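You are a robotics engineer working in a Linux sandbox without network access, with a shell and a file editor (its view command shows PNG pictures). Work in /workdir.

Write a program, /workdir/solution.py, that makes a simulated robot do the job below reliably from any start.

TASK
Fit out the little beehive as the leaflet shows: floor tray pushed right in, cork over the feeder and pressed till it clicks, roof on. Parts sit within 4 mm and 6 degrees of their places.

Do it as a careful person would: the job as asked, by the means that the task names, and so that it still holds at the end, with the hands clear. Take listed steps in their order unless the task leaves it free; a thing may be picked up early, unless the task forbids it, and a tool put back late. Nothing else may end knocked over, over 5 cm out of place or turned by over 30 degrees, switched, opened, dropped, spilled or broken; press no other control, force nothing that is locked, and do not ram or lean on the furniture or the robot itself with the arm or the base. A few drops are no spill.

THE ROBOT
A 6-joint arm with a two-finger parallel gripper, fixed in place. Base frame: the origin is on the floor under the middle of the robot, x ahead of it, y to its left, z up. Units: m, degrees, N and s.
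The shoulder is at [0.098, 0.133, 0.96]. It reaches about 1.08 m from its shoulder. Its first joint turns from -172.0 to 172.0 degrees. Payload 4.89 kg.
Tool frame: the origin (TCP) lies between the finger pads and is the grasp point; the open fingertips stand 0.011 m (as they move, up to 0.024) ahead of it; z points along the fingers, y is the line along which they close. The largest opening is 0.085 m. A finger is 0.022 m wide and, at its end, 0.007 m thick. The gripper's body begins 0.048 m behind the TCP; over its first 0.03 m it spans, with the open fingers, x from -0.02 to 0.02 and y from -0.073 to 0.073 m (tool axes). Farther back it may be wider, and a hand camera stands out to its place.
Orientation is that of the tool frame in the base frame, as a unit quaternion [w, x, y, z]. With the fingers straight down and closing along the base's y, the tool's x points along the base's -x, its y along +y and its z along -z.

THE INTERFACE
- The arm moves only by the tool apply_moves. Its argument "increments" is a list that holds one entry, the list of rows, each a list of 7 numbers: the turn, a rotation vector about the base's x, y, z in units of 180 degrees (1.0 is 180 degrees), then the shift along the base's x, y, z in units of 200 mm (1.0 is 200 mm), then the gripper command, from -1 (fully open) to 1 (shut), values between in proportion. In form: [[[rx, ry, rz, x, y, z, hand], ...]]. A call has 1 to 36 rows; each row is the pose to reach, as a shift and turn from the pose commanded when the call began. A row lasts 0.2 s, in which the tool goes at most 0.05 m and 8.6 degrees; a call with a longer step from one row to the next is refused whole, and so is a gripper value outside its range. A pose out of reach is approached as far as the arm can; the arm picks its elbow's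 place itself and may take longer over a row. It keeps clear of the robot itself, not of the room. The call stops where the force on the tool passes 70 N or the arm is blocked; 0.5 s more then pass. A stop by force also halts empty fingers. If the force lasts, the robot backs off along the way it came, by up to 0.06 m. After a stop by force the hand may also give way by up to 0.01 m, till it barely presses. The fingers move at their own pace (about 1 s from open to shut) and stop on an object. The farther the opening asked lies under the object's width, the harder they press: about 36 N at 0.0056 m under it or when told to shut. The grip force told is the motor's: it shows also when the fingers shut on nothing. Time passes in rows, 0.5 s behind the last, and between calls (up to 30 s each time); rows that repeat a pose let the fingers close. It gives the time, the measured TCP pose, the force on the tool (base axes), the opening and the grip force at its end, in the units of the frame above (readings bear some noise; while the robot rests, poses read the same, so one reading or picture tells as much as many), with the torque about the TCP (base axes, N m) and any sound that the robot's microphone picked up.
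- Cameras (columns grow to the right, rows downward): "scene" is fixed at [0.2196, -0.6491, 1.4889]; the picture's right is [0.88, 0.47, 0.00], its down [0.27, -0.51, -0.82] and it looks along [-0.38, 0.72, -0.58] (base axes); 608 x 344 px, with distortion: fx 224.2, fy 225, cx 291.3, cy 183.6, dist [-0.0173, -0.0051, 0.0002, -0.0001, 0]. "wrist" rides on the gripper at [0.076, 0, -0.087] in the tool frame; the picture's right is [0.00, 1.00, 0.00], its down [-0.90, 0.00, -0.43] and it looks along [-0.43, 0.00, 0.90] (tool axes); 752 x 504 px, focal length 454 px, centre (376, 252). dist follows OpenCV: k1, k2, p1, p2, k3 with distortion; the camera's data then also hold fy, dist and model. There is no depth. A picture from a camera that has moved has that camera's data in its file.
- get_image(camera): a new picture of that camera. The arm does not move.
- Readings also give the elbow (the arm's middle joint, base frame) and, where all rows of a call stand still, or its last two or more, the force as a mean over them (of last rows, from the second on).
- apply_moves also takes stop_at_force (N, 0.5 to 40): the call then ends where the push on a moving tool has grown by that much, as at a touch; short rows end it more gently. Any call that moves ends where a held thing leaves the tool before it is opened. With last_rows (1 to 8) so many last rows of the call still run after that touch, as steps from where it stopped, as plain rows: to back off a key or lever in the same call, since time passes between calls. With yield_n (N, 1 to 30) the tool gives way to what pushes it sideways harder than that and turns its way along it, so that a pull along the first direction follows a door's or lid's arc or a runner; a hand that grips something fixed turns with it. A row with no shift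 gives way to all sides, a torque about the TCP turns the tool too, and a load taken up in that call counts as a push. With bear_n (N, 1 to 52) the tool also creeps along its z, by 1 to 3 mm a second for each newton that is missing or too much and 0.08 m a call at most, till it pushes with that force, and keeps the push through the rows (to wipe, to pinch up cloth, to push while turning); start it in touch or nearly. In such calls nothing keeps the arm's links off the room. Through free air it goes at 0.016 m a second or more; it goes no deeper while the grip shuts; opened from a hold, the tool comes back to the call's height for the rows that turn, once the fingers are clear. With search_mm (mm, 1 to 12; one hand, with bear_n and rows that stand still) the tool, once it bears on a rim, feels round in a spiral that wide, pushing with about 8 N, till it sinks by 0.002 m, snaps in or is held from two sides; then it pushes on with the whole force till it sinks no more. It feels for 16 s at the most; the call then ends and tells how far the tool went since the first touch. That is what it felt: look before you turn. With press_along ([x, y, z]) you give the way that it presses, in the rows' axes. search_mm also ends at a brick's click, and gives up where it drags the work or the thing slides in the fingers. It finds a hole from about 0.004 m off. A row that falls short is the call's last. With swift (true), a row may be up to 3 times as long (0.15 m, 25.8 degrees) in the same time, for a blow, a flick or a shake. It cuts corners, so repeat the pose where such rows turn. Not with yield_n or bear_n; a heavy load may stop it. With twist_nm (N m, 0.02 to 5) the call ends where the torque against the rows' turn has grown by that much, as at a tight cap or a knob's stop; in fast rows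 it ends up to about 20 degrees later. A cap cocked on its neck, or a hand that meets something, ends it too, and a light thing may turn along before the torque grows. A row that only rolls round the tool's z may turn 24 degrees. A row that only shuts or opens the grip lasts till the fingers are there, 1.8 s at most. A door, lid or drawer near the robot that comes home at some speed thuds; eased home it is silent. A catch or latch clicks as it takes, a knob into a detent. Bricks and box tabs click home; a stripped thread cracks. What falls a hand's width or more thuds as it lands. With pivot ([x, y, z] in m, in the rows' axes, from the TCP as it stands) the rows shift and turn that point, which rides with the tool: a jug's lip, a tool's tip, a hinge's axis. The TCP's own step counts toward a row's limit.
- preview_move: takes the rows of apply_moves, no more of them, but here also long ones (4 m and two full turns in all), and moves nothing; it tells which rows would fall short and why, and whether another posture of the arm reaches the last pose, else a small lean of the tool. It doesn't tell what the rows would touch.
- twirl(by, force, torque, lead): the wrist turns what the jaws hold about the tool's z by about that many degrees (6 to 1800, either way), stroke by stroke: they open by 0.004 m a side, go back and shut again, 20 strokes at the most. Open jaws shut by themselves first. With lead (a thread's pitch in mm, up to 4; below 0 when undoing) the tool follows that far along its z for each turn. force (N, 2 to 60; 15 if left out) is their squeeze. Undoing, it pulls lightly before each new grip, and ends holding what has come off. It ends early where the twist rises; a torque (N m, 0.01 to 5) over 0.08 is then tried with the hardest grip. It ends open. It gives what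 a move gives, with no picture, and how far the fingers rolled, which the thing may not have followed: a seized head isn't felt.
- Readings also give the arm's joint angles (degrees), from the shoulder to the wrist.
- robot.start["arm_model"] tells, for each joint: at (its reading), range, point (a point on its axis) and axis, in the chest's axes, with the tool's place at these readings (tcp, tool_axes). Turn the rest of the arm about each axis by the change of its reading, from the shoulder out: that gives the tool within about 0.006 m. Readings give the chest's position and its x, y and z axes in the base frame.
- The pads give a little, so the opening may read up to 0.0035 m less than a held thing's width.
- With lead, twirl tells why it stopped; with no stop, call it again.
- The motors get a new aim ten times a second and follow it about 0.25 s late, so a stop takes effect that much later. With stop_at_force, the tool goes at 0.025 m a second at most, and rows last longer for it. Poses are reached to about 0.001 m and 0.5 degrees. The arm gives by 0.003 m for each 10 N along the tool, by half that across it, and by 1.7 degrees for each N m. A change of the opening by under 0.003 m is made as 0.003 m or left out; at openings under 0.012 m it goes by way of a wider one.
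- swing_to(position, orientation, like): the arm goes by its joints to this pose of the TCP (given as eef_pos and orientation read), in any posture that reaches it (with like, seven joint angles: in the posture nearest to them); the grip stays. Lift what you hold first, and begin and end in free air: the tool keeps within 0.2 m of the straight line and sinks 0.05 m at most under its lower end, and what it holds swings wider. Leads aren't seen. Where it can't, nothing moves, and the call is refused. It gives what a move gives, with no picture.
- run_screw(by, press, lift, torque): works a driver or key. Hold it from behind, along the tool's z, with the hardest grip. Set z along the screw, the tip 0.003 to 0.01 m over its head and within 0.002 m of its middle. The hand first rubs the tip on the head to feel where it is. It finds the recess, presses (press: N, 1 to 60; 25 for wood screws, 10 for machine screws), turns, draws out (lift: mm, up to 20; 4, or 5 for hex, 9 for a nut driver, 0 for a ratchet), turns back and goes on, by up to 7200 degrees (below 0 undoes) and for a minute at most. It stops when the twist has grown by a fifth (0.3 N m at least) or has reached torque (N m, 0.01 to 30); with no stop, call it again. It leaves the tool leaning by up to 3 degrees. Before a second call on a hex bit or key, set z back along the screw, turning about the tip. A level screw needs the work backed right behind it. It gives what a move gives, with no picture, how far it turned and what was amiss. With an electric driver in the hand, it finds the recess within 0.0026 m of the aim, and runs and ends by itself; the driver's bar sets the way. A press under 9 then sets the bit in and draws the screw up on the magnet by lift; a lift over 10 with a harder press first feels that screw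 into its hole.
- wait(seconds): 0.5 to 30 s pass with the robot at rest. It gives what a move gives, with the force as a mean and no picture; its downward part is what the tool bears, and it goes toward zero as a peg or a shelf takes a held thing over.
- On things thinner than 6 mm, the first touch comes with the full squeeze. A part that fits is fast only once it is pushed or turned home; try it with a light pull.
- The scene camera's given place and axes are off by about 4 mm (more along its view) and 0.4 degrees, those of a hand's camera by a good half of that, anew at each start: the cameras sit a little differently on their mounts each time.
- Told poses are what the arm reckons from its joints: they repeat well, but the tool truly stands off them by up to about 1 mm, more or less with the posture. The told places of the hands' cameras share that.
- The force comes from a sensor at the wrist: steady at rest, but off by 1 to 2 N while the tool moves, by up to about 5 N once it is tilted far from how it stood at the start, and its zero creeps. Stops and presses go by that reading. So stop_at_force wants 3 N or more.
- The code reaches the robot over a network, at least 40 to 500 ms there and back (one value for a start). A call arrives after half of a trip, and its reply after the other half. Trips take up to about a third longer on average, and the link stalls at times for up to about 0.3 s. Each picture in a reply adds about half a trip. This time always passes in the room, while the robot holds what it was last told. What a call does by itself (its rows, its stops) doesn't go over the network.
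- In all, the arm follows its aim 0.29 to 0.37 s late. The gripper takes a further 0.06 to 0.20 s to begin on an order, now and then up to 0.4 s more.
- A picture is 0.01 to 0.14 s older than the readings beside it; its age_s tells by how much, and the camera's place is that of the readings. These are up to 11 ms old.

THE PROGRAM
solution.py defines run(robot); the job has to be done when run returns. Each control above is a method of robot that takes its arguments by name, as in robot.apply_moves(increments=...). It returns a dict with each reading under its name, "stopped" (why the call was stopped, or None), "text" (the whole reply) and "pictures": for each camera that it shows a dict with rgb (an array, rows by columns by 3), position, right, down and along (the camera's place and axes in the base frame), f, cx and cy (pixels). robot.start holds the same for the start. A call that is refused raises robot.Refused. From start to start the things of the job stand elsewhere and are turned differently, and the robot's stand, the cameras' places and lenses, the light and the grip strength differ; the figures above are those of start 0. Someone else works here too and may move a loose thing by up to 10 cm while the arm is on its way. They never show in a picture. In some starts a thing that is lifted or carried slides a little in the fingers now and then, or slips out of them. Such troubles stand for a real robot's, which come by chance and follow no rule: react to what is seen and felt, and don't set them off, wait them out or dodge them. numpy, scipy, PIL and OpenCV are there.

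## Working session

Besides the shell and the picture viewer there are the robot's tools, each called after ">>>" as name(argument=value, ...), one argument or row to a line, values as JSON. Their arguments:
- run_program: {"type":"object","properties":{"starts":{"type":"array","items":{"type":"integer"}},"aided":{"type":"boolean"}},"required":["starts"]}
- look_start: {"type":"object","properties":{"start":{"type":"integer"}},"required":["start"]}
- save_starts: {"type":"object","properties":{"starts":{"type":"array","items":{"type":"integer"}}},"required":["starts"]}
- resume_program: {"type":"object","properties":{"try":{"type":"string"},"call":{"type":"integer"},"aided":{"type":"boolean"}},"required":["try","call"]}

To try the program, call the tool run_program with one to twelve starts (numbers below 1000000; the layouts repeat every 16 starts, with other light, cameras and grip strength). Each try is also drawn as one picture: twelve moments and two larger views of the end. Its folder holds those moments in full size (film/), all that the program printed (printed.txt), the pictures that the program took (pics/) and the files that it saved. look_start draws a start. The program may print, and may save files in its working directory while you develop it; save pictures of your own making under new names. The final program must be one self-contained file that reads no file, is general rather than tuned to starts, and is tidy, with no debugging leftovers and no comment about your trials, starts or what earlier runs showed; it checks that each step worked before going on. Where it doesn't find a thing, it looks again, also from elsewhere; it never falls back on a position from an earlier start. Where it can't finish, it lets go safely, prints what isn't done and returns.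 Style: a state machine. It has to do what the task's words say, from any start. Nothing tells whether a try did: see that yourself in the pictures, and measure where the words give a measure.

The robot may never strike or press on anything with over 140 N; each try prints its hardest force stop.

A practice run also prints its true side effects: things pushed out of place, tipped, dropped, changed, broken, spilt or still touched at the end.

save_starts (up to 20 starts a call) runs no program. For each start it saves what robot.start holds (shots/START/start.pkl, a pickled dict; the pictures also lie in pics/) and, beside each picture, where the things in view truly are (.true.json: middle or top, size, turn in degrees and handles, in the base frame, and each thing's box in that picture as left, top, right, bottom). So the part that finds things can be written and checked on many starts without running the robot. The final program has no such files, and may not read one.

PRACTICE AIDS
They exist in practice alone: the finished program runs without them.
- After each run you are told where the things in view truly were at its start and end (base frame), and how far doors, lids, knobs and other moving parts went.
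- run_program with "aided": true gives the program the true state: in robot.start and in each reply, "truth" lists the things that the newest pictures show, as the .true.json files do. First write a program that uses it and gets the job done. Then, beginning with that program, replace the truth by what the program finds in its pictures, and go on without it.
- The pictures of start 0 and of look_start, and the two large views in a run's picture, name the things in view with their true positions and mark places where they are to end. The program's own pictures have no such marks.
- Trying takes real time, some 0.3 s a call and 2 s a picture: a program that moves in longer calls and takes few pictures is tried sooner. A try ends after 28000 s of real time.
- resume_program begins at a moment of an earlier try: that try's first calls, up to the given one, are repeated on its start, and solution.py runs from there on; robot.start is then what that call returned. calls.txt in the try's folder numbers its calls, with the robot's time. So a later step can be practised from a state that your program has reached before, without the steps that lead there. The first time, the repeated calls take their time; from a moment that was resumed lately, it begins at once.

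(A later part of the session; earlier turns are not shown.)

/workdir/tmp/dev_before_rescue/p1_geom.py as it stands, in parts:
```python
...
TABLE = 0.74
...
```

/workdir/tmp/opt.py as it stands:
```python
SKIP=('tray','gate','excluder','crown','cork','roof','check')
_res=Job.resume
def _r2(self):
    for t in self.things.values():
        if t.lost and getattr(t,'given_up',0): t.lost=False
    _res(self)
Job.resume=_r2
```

>>> run_program(
  starts=[48,49,51,52,53,55,57,58],
  aided=true,
)

```text
start 48: the program ran to its end; ended at 1116 s after 379 calls; force stops 0; side effects: nuc frame was dropped, not set down; nuc frame was dropped, not set down; nuc frame was dropped, not set down; nuc frame was dropped, not set down; picture: runs/025_start48/film.png
truly, at the start (base frame, m): hive body middle [0.678, 0.342, 0.813], turned -145.0 degrees; floor tray middle [0.457, 0.458, 0.754], turned -175.0 degrees; entrance gate middle [1.038, 0.057, 0.745], turned 47.0 degrees; queen excluder middle [0.81, 0.032, 0.803], turned -45.0 degrees; feeder middle [0.298, 0.607, 0.792], turned 149.0 degrees; comb frame middle [0.689, 0.152, 0.798], turned -45.0 degrees; comb frame middle [0.719, 0.122, 0.798], turned -45.0 degrees; comb frame middle [0.749, 0.093, 0.798], turned -45.0 degrees; comb frame middle [0.779, 0.063, 0.798], turned -45.0 degrees; crown board middle [0.528, 0.697, 0.751], turned 134.0 degrees; hive roof middle [0.908, 0.194, 0.778], turned 137.0 degrees; cork middle [0.852, -0.119, 0.75], turned 36.0 degrees
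truly, at the end (base frame, m): hive body middle [0.695, 0.373, 0.813], turned 65.0 degrees; floor tray middle [0.457, 0.459, 0.754], turned -174.0 degrees; entrance gate middle [1.038, 0.057, 0.745], turned 47.0 degrees; queen excluder middle [0.81, 0.032, 0.803], turned -45.0 degrees; feeder middle [0.715, 0.453, 0.818], turned 65.0 degrees; comb frame middle [0.69, 0.397, 0.827], turned -115.0 degrees; comb frame middle [0.675, 0.364, 0.827], turned 65.0 degrees; comb frame middle [0.659, 0.332, 0.827], turned 65.0 degrees; comb frame middle [0.771, 0.221, 0.785], turned 39.0 degrees; crown board middle [0.528, 0.697, 0.751], turned 134.0 degrees; hive roof middle [0.908, 0.194, 0.778], turned 137.0 degrees; cork middle [0.852, -0.119, 0.75], turned 36.0 degrees; leaflet middle [0.898, 0.567, 0.873], turned -47.0 degrees
feeder:1; frame 1:1; frame 2:1; frame 3:1; frame 4:FAIL the frame 4 can't be taken

start 49: the program ran to its end; ended at 784 s after 292 calls; force stops 0; side effects: none; picture: runs/025_start49/film.png
truly, at the start (base frame, m): hive body middle [0.69, 0.246, 0.813], turned -42.0 degrees; floor tray middle [0.418, 0.422, 0.754], turned -82.0 degrees; entrance gate middle [0.957, -0.17, 0.745], turned 42.0 degrees; queen excluder middle [0.874, -0.048, 0.803], turned -43.0 degrees; feeder middle [0.292, 0.615, 0.792], turned 101.0 degrees; comb frame middle [0.75, 0.067, 0.798], turned -43.0 degrees; comb frame middle [0.78, 0.039, 0.798], turned -43.0 degrees; comb frame middle [0.811, 0.01, 0.798], turned -43.0 degrees; comb frame middle [0.842, -0.018, 0.798], turned -43.0 degrees; crown board middle [0.587, 0.533, 0.751], turned -45.0 degrees; hive roof middle [0.972, 0.12, 0.778], turned -44.0 degrees; cork middle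 [1.065, -0.104, 0.75], turned 36.0 degrees
truly, at the end (base frame, m): hive body middle [0.69, 0.246, 0.813], turned -42.0 degrees; floor tray middle [0.418, 0.422, 0.754], turned -82.0 degrees; entrance gate middle [0.957, -0.17, 0.745], turned 42.0 degrees; queen excluder middle [0.874, -0.048, 0.803], turned -43.0 degrees; feeder middle [0.76, 0.2, 0.818], turned 138.0 degrees; comb frame middle [0.714, 0.245, 0.827], turned -42.0 degrees; comb frame middle [0.687, 0.268, 0.827], turned 138.0 degrees; comb frame middle [0.66, 0.292, 0.827], turned -43.0 degrees; comb frame middle [0.634, 0.316, 0.827], turned -42.0 degrees; crown board middle [0.587, 0.533, 0.751], turned -45.0 degrees; hive roof middle [0.972, 0.12, 0.778], turned -44.0 degrees; cork middle [1.065, -0.104, 0.75], turned 36.0 degrees; leaflet middle [0.847, 0.584, 0.873], turned -52.0 degrees
feeder:1; frame 1:1; frame 2:1; frame 3:1; frame 4:1

start 51: the program ran to its end; ended at 1470 s after 570 calls; force stops 0; side effects: none; picture: runs/025_start51/film.png
truly, at the start (base frame, m): hive body middle [0.674, 0.097, 0.813], turned -48.0 degrees; floor tray middle [0.445, 0.264, 0.754], turned 74.0 degrees; entrance gate middle [0.984, -0.328, 0.745], turned -30.0 degrees; queen excluder middle [0.865, -0.196, 0.803], turned -47.0 degrees; feeder middle [0.429, 0.542, 0.792], turned -99.0 degrees; comb frame middle [0.749, -0.071, 0.798], turned -47.0 degrees; comb frame middle [0.778, -0.102, 0.798], turned -47.0 degrees; comb frame middle [0.806, -0.133, 0.798], turned -47.0 degrees; comb frame middle [0.835, -0.164, 0.798], turned -47.0 degrees; crown board middle [0.588, 0.409, 0.751], turned -49.0 degrees; hive roof middle [1.046, -0.009, 0.778], turned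 45.0 degrees; cork middle [0.871, -0.3, 0.75], turned 108.0 degrees
truly, at the end (base frame, m): hive body middle [0.673, 0.097, 0.813], turned -48.0 degrees; floor tray middle [0.445, 0.264, 0.754], turned 74.0 degrees; entrance gate middle [0.984, -0.328, 0.745], turned -30.0 degrees; queen excluder middle [0.865, -0.196, 0.803], turned -47.0 degrees; feeder middle [0.74, 0.047, 0.818], turned 133.0 degrees; comb frame middle [0.85, 0.019, 0.794], turned -40.0 degrees; comb frame middle [0.673, 0.119, 0.827], turned -47.0 degrees; comb frame middle [0.649, 0.146, 0.827], turned -48.0 degrees; comb frame middle [0.702, 0.085, 0.837], turned -39.0 degrees; crown board middle [0.588, 0.409, 0.751], turned -49.0 degrees; hive roof middle [1.046, -0.009, 0.778], turned 45.0 degrees; cork middle [0.871, -0.3, 0.75], turned 108.0 degrees; frame holder middle [0.807, -0.134, 0.754], turned -47.0 degrees; leaflet middle [0.949, 0.364, 0.873], turned -56.0 degrees
feeder:1; frame 1:FAIL the frame 1 doesn't go in; frame 2:1; frame 3:1; frame 4:FAIL the fingers missed the frame 4

start 52: the program ran to its end; ended at 422 s after 168 calls; force stops 2, the hardest at 475 N; side effects: pressed on pine table with the arm or base; picture: runs/025_start52/film.png
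truly, at the start (base frame, m): hive body middle [0.658, 0.134, 0.813], turned 38.0 degrees; floor tray middle [0.407, 0.249, 0.754], turned -117.0 degrees; entrance gate middle [0.995, -0.172, 0.745], turned 44.0 degrees; queen excluder middle [0.794, -0.183, 0.803], turned -44.0 degrees; feeder middle [0.405, 0.514, 0.792], turned 9.0 degrees; comb frame middle [0.672, -0.065, 0.798], turned -44.0 degrees; comb frame middle [0.702, -0.094, 0.798], turned -44.0 degrees; comb frame middle [0.732, -0.123, 0.798], turned -44.0 degrees; comb frame middle [0.763, -0.152, 0.798], turned -44.0 degrees; crown board middle [0.57, 0.392, 0.751], turned 139.0 degrees; hive roof middle [0.888, 0.006, 0.778], turned -45.0 degrees; cork middle [0.929, -0.293, 0.75], turned 81.0 degrees
truly, at the end (base frame, m): hive body middle [0.672, 0.151, 0.813], turned 53.0 degrees; floor tray middle [0.407, 0.249, 0.754], turned -117.0 degrees; entrance gate middle [0.995, -0.172, 0.745], turned 44.0 degrees; queen excluder middle [0.794, -0.183, 0.803], turned -44.0 degrees; feeder middle [0.708, 0.224, 0.818], turned 53.0 degrees; comb frame middle [0.307, 0.472, 0.79], turned -64.0 degrees; comb frame middle [0.702, -0.094, 0.798], turned -44.0 degrees; comb frame middle [0.732, -0.123, 0.798], turned -44.0 degrees; comb frame middle [0.763, -0.153, 0.798], turned -44.0 degrees; crown board middle [0.57, 0.392, 0.751], turned 139.0 degrees; hive roof middle [0.889, 0.006, 0.778], turned -45.0 degrees; cork middle [0.929, -0.293, 0.75], turned 81.0 degrees; beeswax cake middle [0.452, 0.792, 0.755], turned -45.0 degrees; beeswax cake middle [0.573, 0.743, 0.755], turned -45.0 degrees
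feeder:1; frame 1:FAIL there is no free way; frame 2:FAIL there is no free way; frame 3:FAIL there is no free way; frame 4:FAIL there is no free way

start 53: the program ran to its end; ended at 1333 s after 462 calls; force stops 0; side effects: nuc frame on the floor; nuc frame on the floor; picture: runs/025_start53/film.png
truly, at the start (base frame, m): hive body middle [0.692, 0.184, 0.813], turned -49.0 degrees; floor tray middle [0.448, 0.37, 0.754], turned 130.0 degrees; entrance gate middle [0.965, -0.221, 0.753], turned 35.0 degrees; queen excluder middle [0.888, -0.11, 0.803], turned -44.0 degrees; feeder middle [0.399, 0.609, 0.792], turned 107.0 degrees; comb frame middle [0.766, 0.008, 0.798], turned -44.0 degrees; comb frame middle [0.796, -0.021, 0.798], turned -44.0 degrees; comb frame middle [0.826, -0.05, 0.798], turned -44.0 degrees; comb frame middle [0.856, -0.08, 0.798], turned -44.0 degrees; crown board middle [0.589, 0.491, 0.751], turned -37.0 degrees; hive roof middle [0.979, 0.041, 0.778], turned -45.0 degrees; cork middle [0.858, -0.229, 0.75], turned 95.0 degrees
truly, at the end (base frame, m): hive body middle [0.692, 0.184, 0.813], turned -49.0 degrees; floor tray middle [0.448, 0.37, 0.754], turned 130.0 degrees; entrance gate middle [0.965, -0.221, 0.753], turned 35.0 degrees; queen excluder middle [0.888, -0.11, 0.803], turned -44.0 degrees; feeder middle [0.757, 0.132, 0.818], turned 131.0 degrees; comb frame middle [0.769, 0.065, 0.816], turned -49.0 degrees; comb frame middle [0.624, -0.049, 0.054], turned -47.0 degrees; comb frame middle [0.67, 0.234, 0.827], turned -49.0 degrees; comb frame middle [0.723, -0.156, 0.009], turned 49.0 degrees; crown board middle [0.589, 0.491, 0.751], turned -37.0 degrees; hive roof middle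 [0.979, 0.041, 0.778], turned -45.0 degrees; cork middle [0.858, -0.229, 0.75], turned 95.0 degrees
feeder:1; frame 1:FAIL the frame 1 isn't to be seen; frame 2:FAIL the frame 2 can't be taken; frame 3:1; frame 4:FAIL the frame 4 isn't to be seen

start 55: the program ran to its end; ended at 869 s after 279 calls; force stops 10, the hardest at 738 N; side effects: pressed on the robot itself with the arm or base; pressed on green table with the arm or base; picture: runs/025_start55/film.png
truly, at the start (base frame, m): hive body middle [0.574, 0.202, 0.813], turned 69.0 degrees; floor tray middle [0.309, 0.388, 0.754], turned 98.0 degrees; entrance gate middle [0.836, -0.215, 0.745], turned 54.0 degrees; queen excluder middle [0.774, -0.074, 0.803], turned -45.0 degrees; feeder middle [0.202, 0.518, 0.792], turned 124.0 degrees; comb frame middle [0.654, 0.046, 0.798], turned -45.0 degrees; comb frame middle [0.684, 0.016, 0.798], turned -45.0 degrees; comb frame middle [0.713, -0.013, 0.798], turned -45.0 degrees; comb frame middle [0.743, -0.043, 0.798], turned -45.0 degrees; crown board middle [0.485, 0.499, 0.751], turned -36.0 degrees; hive roof middle [0.855, 0.084, 0.778], turned -44.0 degrees; cork middle [0.943, -0.086, 0.75], turned 158.0 degrees
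truly, at the end (base frame, m): hive body middle [0.623, 0.198, 0.813], turned 101.0 degrees; floor tray middle [0.315, 0.345, 0.754], turned 109.0 degrees; entrance gate middle [0.836, -0.215, 0.745], turned 54.0 degrees; queen excluder middle [0.781, -0.084, 0.803], turned -51.0 degrees; feeder middle [0.594, 0.274, 0.818], turned 101.0 degrees; comb frame middle [0.611, 0.178, 0.827], turned 101.0 degrees; comb frame middle [0.457, 0.34, 0.79], turned 119.0 degrees; comb frame middle [0.757, -0.055, 0.798], turned -51.0 degrees; crown board middle [0.466, 0.539, 0.751], turned -41.0 degrees; hive roof middle [0.879, 0.085, 0.778], turned -48.0 degrees; cork middle [0.943, -0.086, 0.75], turned 158.0 degrees
feeder:1; frame 1:FAIL the frame 1 can't be taken; frame 2:1; frame 3:FAIL there is no free way; frame 4:FAIL there is no free way

start 57: the program ran to its end; ended at 722 s after 266 calls; force stops 0; side effects: nuc frame was dropped, not set down; nuc frame was dropped, not set down; nuc frame was dropped, not set down; picture: runs/025_start57/film.png
truly, at the start (base frame, m): hive body middle [0.673, 0.188, 0.813], turned 74.0 degrees; floor tray middle [0.4, 0.324, 0.754], turned -79.0 degrees; entrance gate middle [1.047, -0.279, 0.745], turned 134.0 degrees; queen excluder middle [0.838, -0.134, 0.803], turned -42.0 degrees; feeder middle [0.392, 0.581, 0.792], turned -102.0 degrees; comb frame middle [0.71, -0.021, 0.798], turned -42.0 degrees; comb frame middle [0.742, -0.049, 0.798], turned -42.0 degrees; comb frame middle [0.773, -0.077, 0.798], turned -42.0 degrees; comb frame middle [0.805, -0.105, 0.798], turned -42.0 degrees; crown board middle [0.63, 0.507, 0.751], turned 52.0 degrees; hive roof middle [0.951, 0.01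, 0.778], turned -41.0 degrees; cork middle [0.77, -0.224, 0.75], turned -168.0 degrees
truly, at the end (base frame, m): hive body middle [0.673, 0.188, 0.813], turned 74.0 degrees; floor tray middle [0.4, 0.324, 0.754], turned -79.0 degrees; queen excluder middle [0.838, -0.134, 0.803], turned -42.0 degrees; feeder middle [0.681, 0.269, 0.818], turned -105.0 degrees; comb frame middle [0.818, 0.225, 0.749], turned 54.0 degrees; comb frame middle [0.757, -0.032, 0.798], turned -42.0 degrees; comb frame middle [0.644, 0.141, 0.827], turned 74.0 degrees; comb frame middle [0.635, 0.106, 0.827], turned -106.0 degrees; crown board middle [0.63, 0.507, 0.751], turned 52.0 degrees; hive roof middle [0.952, 0.009, 0.778], turned -41.0 degrees; cork middle [0.77, -0.224, 0.75], turned -168.0 degrees; frame holder middle [0.774, -0.078, 0.754], turned -42.0 degrees
feeder:1; frame 1:FAIL the frame 1 can't be taken; frame 2:FAIL ; frame 3:1; frame 4:1

start 58: the program ran to its end; ended at 1352 s after 436 calls; force stops 1, the hardest at 226 N; side effects: nuc tray on the floor; pressed on green table with the arm or base; picture: runs/025_start58/film.png
truly, at the start (base frame, m): hive body middle [0.664, 0.239, 0.813], turned -148.0 degrees; floor tray middle [0.37, 0.413, 0.754], turned 82.0 degrees; entrance gate middle [0.939, -0.197, 0.745], turned 45.0 degrees; queen excluder middle [0.806, -0.08, 0.803], turned -46.0 degrees; feeder middle [0.198, 0.514, 0.792], turned -97.0 degrees; comb frame middle [0.688, 0.042, 0.798], turned -46.0 degrees; comb frame middle [0.717, 0.012, 0.798], turned -46.0 degrees; comb frame middle [0.746, -0.018, 0.798], turned -46.0 degrees; comb frame middle [0.776, -0.048, 0.798], turned -46.0 degrees; crown board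 middle [0.552, 0.514, 0.751], turned -49.0 degrees; hive roof middle [1.028, 0.071, 0.778], turned -117.0 degrees; cork middle [0.859, -0.144, 0.75], turned 111.0 degrees
truly, at the end (base frame, m): hive body middle [0.272, 0.38, 0.813], turned 3.0 degrees; entrance gate middle [0.939, -0.197, 0.745], turned 45.0 degrees; queen excluder middle [0.806, -0.08, 0.803], turned -46.0 degrees; feeder middle [0.352, 0.399, 0.818], turned -177.0 degrees; comb frame middle [0.289, 0.396, 0.827], turned -177.0 degrees; comb frame middle [0.254, 0.394, 0.827], turned 3.0 degrees; comb frame middle [0.218, 0.391, 0.827], turned 3.0 degrees; comb frame middle [0.511, 0.375, 0.752], turned 14.0 degrees; crown board middle [0.553, 0.523, 0.751], turned -47.0 degrees; hive roof middle [1.028, 0.071, 0.778], turned -117.0 degrees; cork middle [0.859, -0.144, 0.75], turned 111.0 degrees
feeder:1; frame 1:1; frame 2:1; frame 3:1; frame 4:FAIL the frame 4 slipped out of the fingers
```

```bash
cd /workdir
for s in 52 55 58; do echo == $s; grep -n -B4 -A2 "reply.*\(force\|block\|short\|reach\)" runs/025_start$s/log.txt | cut -c1-230 | head -24; done
```

```text
== 52
101-#134 v47 t362 draw out [12.3 0.0 33.6|0.0 0.0 0.0]
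102-#136 v48 t365 hold frame 1 0.4045 114 [0.0 0.3 0.1|-0.1 0.1 -0.0]
103-#136 v48 t365 slid frame 1 0.6093 105 [1.0 0.3 -1.6|-0.9 1.9 -0.5]
104-#136 v48 t365 lay frame 1 [310.0 470.0 740.0|0.0 0.0 120.0] [310.0 470.0 740.0|0.0 0.0 120.0]
105:#142 v48 t390    reply  [-1.8 -1.2 -0.5] {'out of reach, approached as far as the arm can': "row 2 (row 2: the arm would meet the robot's body; short by 0.005 m and 0.0 degrees)"}
106:#143 v48 t393    reply stopped in row 1: the force on the tool passed its limit at 475 N (the readings are from after the stop); the commanded pose is now the measured one [ 5.7  9.8 13.5] {'the wrist leant on something, up to
107-#144 v49 t393 TROUBLE there is no free way
108:#145 v49 t394    reply stopped in row 1: the force on the tool passed its limit at 188 N (the readings are from after the stop); the commanded pose is now the measured one [-18.8   8.6 -30.2] {'hardest press of base, trunk or 
109-#145 v49 t394 STATE put the frame 1 in
110:#146 v49 t396    reply stopped in row 3: the arm was blocked (arm near the robot's body); the commanded pose is now the measured one [  2.4   0.3 -19.1] {'hardest press of base, trunk or arm so far': '500 N', 'stops so far': '
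111-#146 v49 t396 TROUBLE the arm was stopped: stopped in row 3: the arm was blocked (arm near the robot's body); the commanded pose is now the measured one
112-#147 v49 t400    reply  [-1.9 -0.6 -0.7] {'hardest press of base, trunk or arm so far': '500 N', 'stops so far': '3, the hardest at 475 N'}
113-#147 v49 t400 STATE put the frame 1 in
114:#148 v49 t402    reply  [-1.9 -0.9 -1.4] {'out of reach, approached as far as the arm can': "row 1 (row 1: the arm would meet the robot's body; short by 0.016 m and 0.0 degrees)", 'hardest press of base, trunk or arm so far': 
115:#150 v50 t403    reply  [-1.7 -0.8 -1.2] {'out of reach, approached as far as the arm can': "row 1 (row 1: the arm would meet the robot's body; short by 0.003 m and 4.0 degrees)", 'hardest press of base, trunk or arm so far': 
116-#151 v51 t403 refit hive [-0.0 -0.4 0.1|-0.0 0.0 -0.2] 0.002288 636
117:#152 v51 t405    reply  [-1.7 -0.8 -1.4] {'out of reach, approached as far as the arm can': "row 1 (row 1: the arm would meet the robot's body; short by 0.019 m and 0.0 degrees)", 'hardest press of base, trunk or arm so far': 
118:#154 v52 t406    reply  [-1.8 -1.  -1.4] {'out of reach, approached as far as the arm can': "row 1 (row 1: the arm would meet the robot's body; short by 0.019 m and 3.0 degrees)", 'hardest press of base, trunk or arm so far': 
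119-#155 v53 t406 TROUBLE there is no free way
120:#156 v53 t407    reply  [-1.6 -0.8 -1.2] {'out of reach, approached as far as the arm can': "row 1 (row 1: the arm would meet the robot's body; short by 0.008 m and 0.0 degrees)", 'hardest press of base, trunk or arm so far': 
121-#156 v53 t407 RESULT put the frame 1 in False 3
122-#156 v53 t407 STATE put the frame 2 in
== 55
199-#263 v90 t725 hold frame 3 0.4088 124 [0.3 0.3 0.2|-0.1 0.1 0.1]
200-#263 v90 t725 slid frame 3 0.4846 125 [0.0 0.6 -0.1|-0.1 1.6 0.3]
201-#263 v90 t725 slid frame 3 0.5514 119 [5.8 -0.4 -5.9|0.4 -3.1 0.3]
202-#263 v90 t725 lay frame 3 [460.0 350.0 740.0|0.0 0.0 120.0] [460.0 350.0 740.0|0.0 0.0 120.0]
203:#269 v90 t745    reply  [-1.7  1.4 -7.9] {'out of reach, approached as far as the arm can': "row 3 (row 3: the arm would meet the robot's body; short by 0.005 m and 0.0 degrees)"}
204:#270 v90 t748    reply stopped in row 1: the force on the tool passed its limit at 404 N (the readings are from after the stop); the commanded pose is now the measured one [-26.7 -13.3 -66.8] {'stops so far': '1, the hardest a
205:#272 v91 t751    reply stopped in row 4: the force on the tool passed its limit at 498 N (the readings are from after the stop); the commanded pose is now the measured one [ 124.6 -171.4 -163.3] {'the wrist leant on something,
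206-#272 v91 t751 TROUBLE the arm was stopped: stopped in row 4: the force on the tool passed its limit at 498 N (the readings are from after the stop); the commanded pose is now the measured one
207:#273 v91 t774    reply stopped in row 1: the force on the tool passed its limit at 738 N (the readings are from after the stop) (forearm on the robot's body); the commanded  [-237.9 -157.4  672.4] {'out of reach, approached as
208-#273 v91 t774 STATE put the frame 3 in
209-#273 v91 t774 TROUBLE there is no free way
210:#274 v91 t806    reply stopped in row 1: the force on the tool passed its limit at 650 N (the readings are from after the stop) (forearm on the robot's body); the commanded  [-285.9 -187.1  544.6] {'out of reach, approached as
211-#274 v91 t806 STATE put the frame 3 in
212-#274 v91 t806 TROUBLE there is no free way
213:#275 v91 t817    reply stopped in row 1: the force on the tool passed its limit at 631 N (the readings are from after the stop) (forearm on the robot's body); the commanded  [-283.7 -183.6  525.4] {'out of reach, approached as
214-#275 v91 t817 RESULT put the frame 3 in False 3
215-#275 v91 t817 STATE put the frame 4 in
216-#275 v91 t817 grasp frame 4 [0.0 0.0 118.4|127.3 127.3 0.0] 0.175 [ 0.   -0.    0.09]
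217-#275 v91 t817 TROUBLE there is no free way
218:#276 v91 t823    reply stopped in row 1: the force on the tool passed its limit at 622 N (the readings are from after the stop) (forearm on the robot's body); the commanded  [-284.3 -180.8  515.8] {'out of reach, approached as
219-#276 v91 t823 STATE put the frame 4 in
220-#276 v91 t823 TROUBLE there is no free way
221:#277 v91 t834    reply stopped in row 1: the force on the tool passed its limit at 613 N (the readings are from after the stop) (forearm on the robot's body); the commanded  [-287.7 -171.9  498.7] {'out of reach, approached as
222-#277 v91 t834 STATE put the frame 4 in
== 58
239-#318 v105 t953 hold frame 4 0.668 95 [0.3 -0.7 0.1|-0.0 -0.0 -0.2]
240-#318 v105 t953 slid frame 4 0.7686 81 [8.9 0.2 -9.6|0.5 10.3 0.1]
241-#318 v105 t953 lay frame 4 [520.0 350.0 740.0|0.0 0.0 90.0] [520.0 350.0 740.0|0.0 0.0 90.0]
242-#319 v105 t962    reply  [ 1.3  2.9 -0.1] {'heard': 'thud, thud'}
243:#324 v105 t977    reply  [1.5 3.3 0.4] {'out of reach, approached as far as the arm can': "row 4 (row 4: the arm would meet the robot's body; short by 0.012 m and 0.0 degrees)"}
244:#325 v105 t981    reply stopped in row 1: the force on the tool passed its limit at 226 N (the readings are from after the stop); the commanded pose is now the measured one [  12.9   70.6 -114.6] {'the upper arm leant on somet
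245:#327 v106 t985    reply stopped in row 2: the arm was blocked (upper arm on something outside); the commanded pose is now the measured one [  4.4   5.6 -13.1] {'the upper arm leant on something, up to 677 N': '', 'hardest pres
246-#327 v106 t985 TROUBLE the arm was stopped: stopped in row 2: the arm was blocked (upper arm on something outside); the commanded pose is now the measured one
247:#328 v106 t988    reply stopped in row 10: the arm was blocked (arm near the robot's body); the commanded pose is now the measured one [1.1 0.6 1.1] {'the upper arm leant on something, up to 35 N': '', 'hardest press of base, 
248-#328 v106 t988 STATE put the frame 4 in
249:#329 v106 t990    reply  [1.  1.2 0.9] {'out of reach, approached as far as the arm can': "row 1 (row 1: the arm would meet the robot's body; short by 0.018 m and 0.0 degrees)", 'hardest press of base, trunk or arm so far': '6
250:#331 v107 t992    reply  [1.  1.4 0.8] {'out of reach, approached as far as the arm can': "row 1 (row 1: the arm would meet the robot's body; short by 0.001 m and 4.0 degrees)", 'hardest press of base, trunk or arm so far': '6
251-#332 v108 t992 refit hive [2.2 -7.3 -0.3|-0.0 0.0 0.6] 0.07128 264
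252:#333 v108 t994    reply  [0.9 1.3 0.6] {'out of reach, approached as far as the arm can': "row 1 (row 1: the arm would meet the robot's body; short by 0.02 m and 0.0 degrees)", 'hardest press of base, trunk or arm so far': '65
253-#335 v109 t1002    reply  [ 1.6 -3.9  0.8] {'hardest press of base, trunk or arm so far': '651 N', 'stops so far': '3, the hardest at 226 N'}
254-#337 v110 t1008    reply  [1.5 1.6 1.3] {'hardest press of base, trunk or arm so far': '651 N', 'stops so far': '3, the hardest at 226 N'}
--
275-#360 v122 t1071 refit gate holder [-0.3 0.2 0.3|0.0 -0.0 0.1] 0.6187 391
276-#360 v122 t1071 refit cork [-0.3 0.7 0.2|0.0 -0.0 -1.1] 0.6395 117
277-#360 v122 t1071 refit frame 4 [0.1 0.3 -0.1|0.0 0.0 -0.1] 0.6537 649
278-#360 v122 t1071 anyhow hive 0.7526 [271.4 395.8 739.8|0.0 0.0 3.3] 0.7098 1160 -0.001344
279:#361 v122 t1103    reply  [0.7 0.9 1.1] {'out of reach, approached as far as the arm can': "row 5 (row 5: the arm would meet the robot's body; short by 0.022 m and 7.0 degrees)", 'hardest press of base, trunk or arm so far': '
280-#363 v123 t1109    reply  [0.4 0.7 0.2] {'hardest press of base, trunk or arm so far': '651 N', 'stops so far': '3, the hardest at 226 N'}
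281-#365 v124 t1116    reply  [0.8 0.9 0.9] {'hardest press of base, trunk or arm so far': '651 N', 'stops so far': '3, the hardest at 226 N'}
```

```bash
cd /workdir; wc -l dev/*.py; cat dev/build.sh; ls runs | tail -30
```

```text
    43 dev/base0.py
    39 dev/dbg.py
    25 dev/dimfit.py
    28 dev/drop1.py
    30 dev/drop2.py
    10 dev/drops.py
    39 dev/e1.py
    11 dev/e2.py
    22 dev/e3.py
    23 dev/e4.py
     4 dev/ed.py
    25 dev/lay.py
    18 dev/ld.py
   227 dev/p1_geom.py
   120 dev/p2_parts.py
   240 dev/p3_view.py
   161 dev/p4_arm.py
   156 dev/p5_find.py
   229 dev/p6_things.py
   261 dev/p7_scene.py
   379 dev/p8_skills.py
   380 dev/p9_job.py
    44 dev/planefit.py
    18 dev/show.py
    17 dev/state.py
    41 dev/tools.py
    21 dev/u.py
  2611 total
#!/bin/bash
cd /workdir; cat dev/p[0-9]_*.py "$@" > solution.py; python3 -m py_compile solution.py && wc -l solution.py
021_start8
021_start9
022_start0
022_start10
022_start11
022_start14
022_start5
022_start8
023_start32
023_start33
023_start34
023_start35
023_start36
023_start37
023_start38
023_start39
023_start42
023_start43
023_start44
023_start45
024_start48
024_start50
025_start48
025_start49
025_start51
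025_start52
025_start53
025_start55
025_start57
025_start58
```

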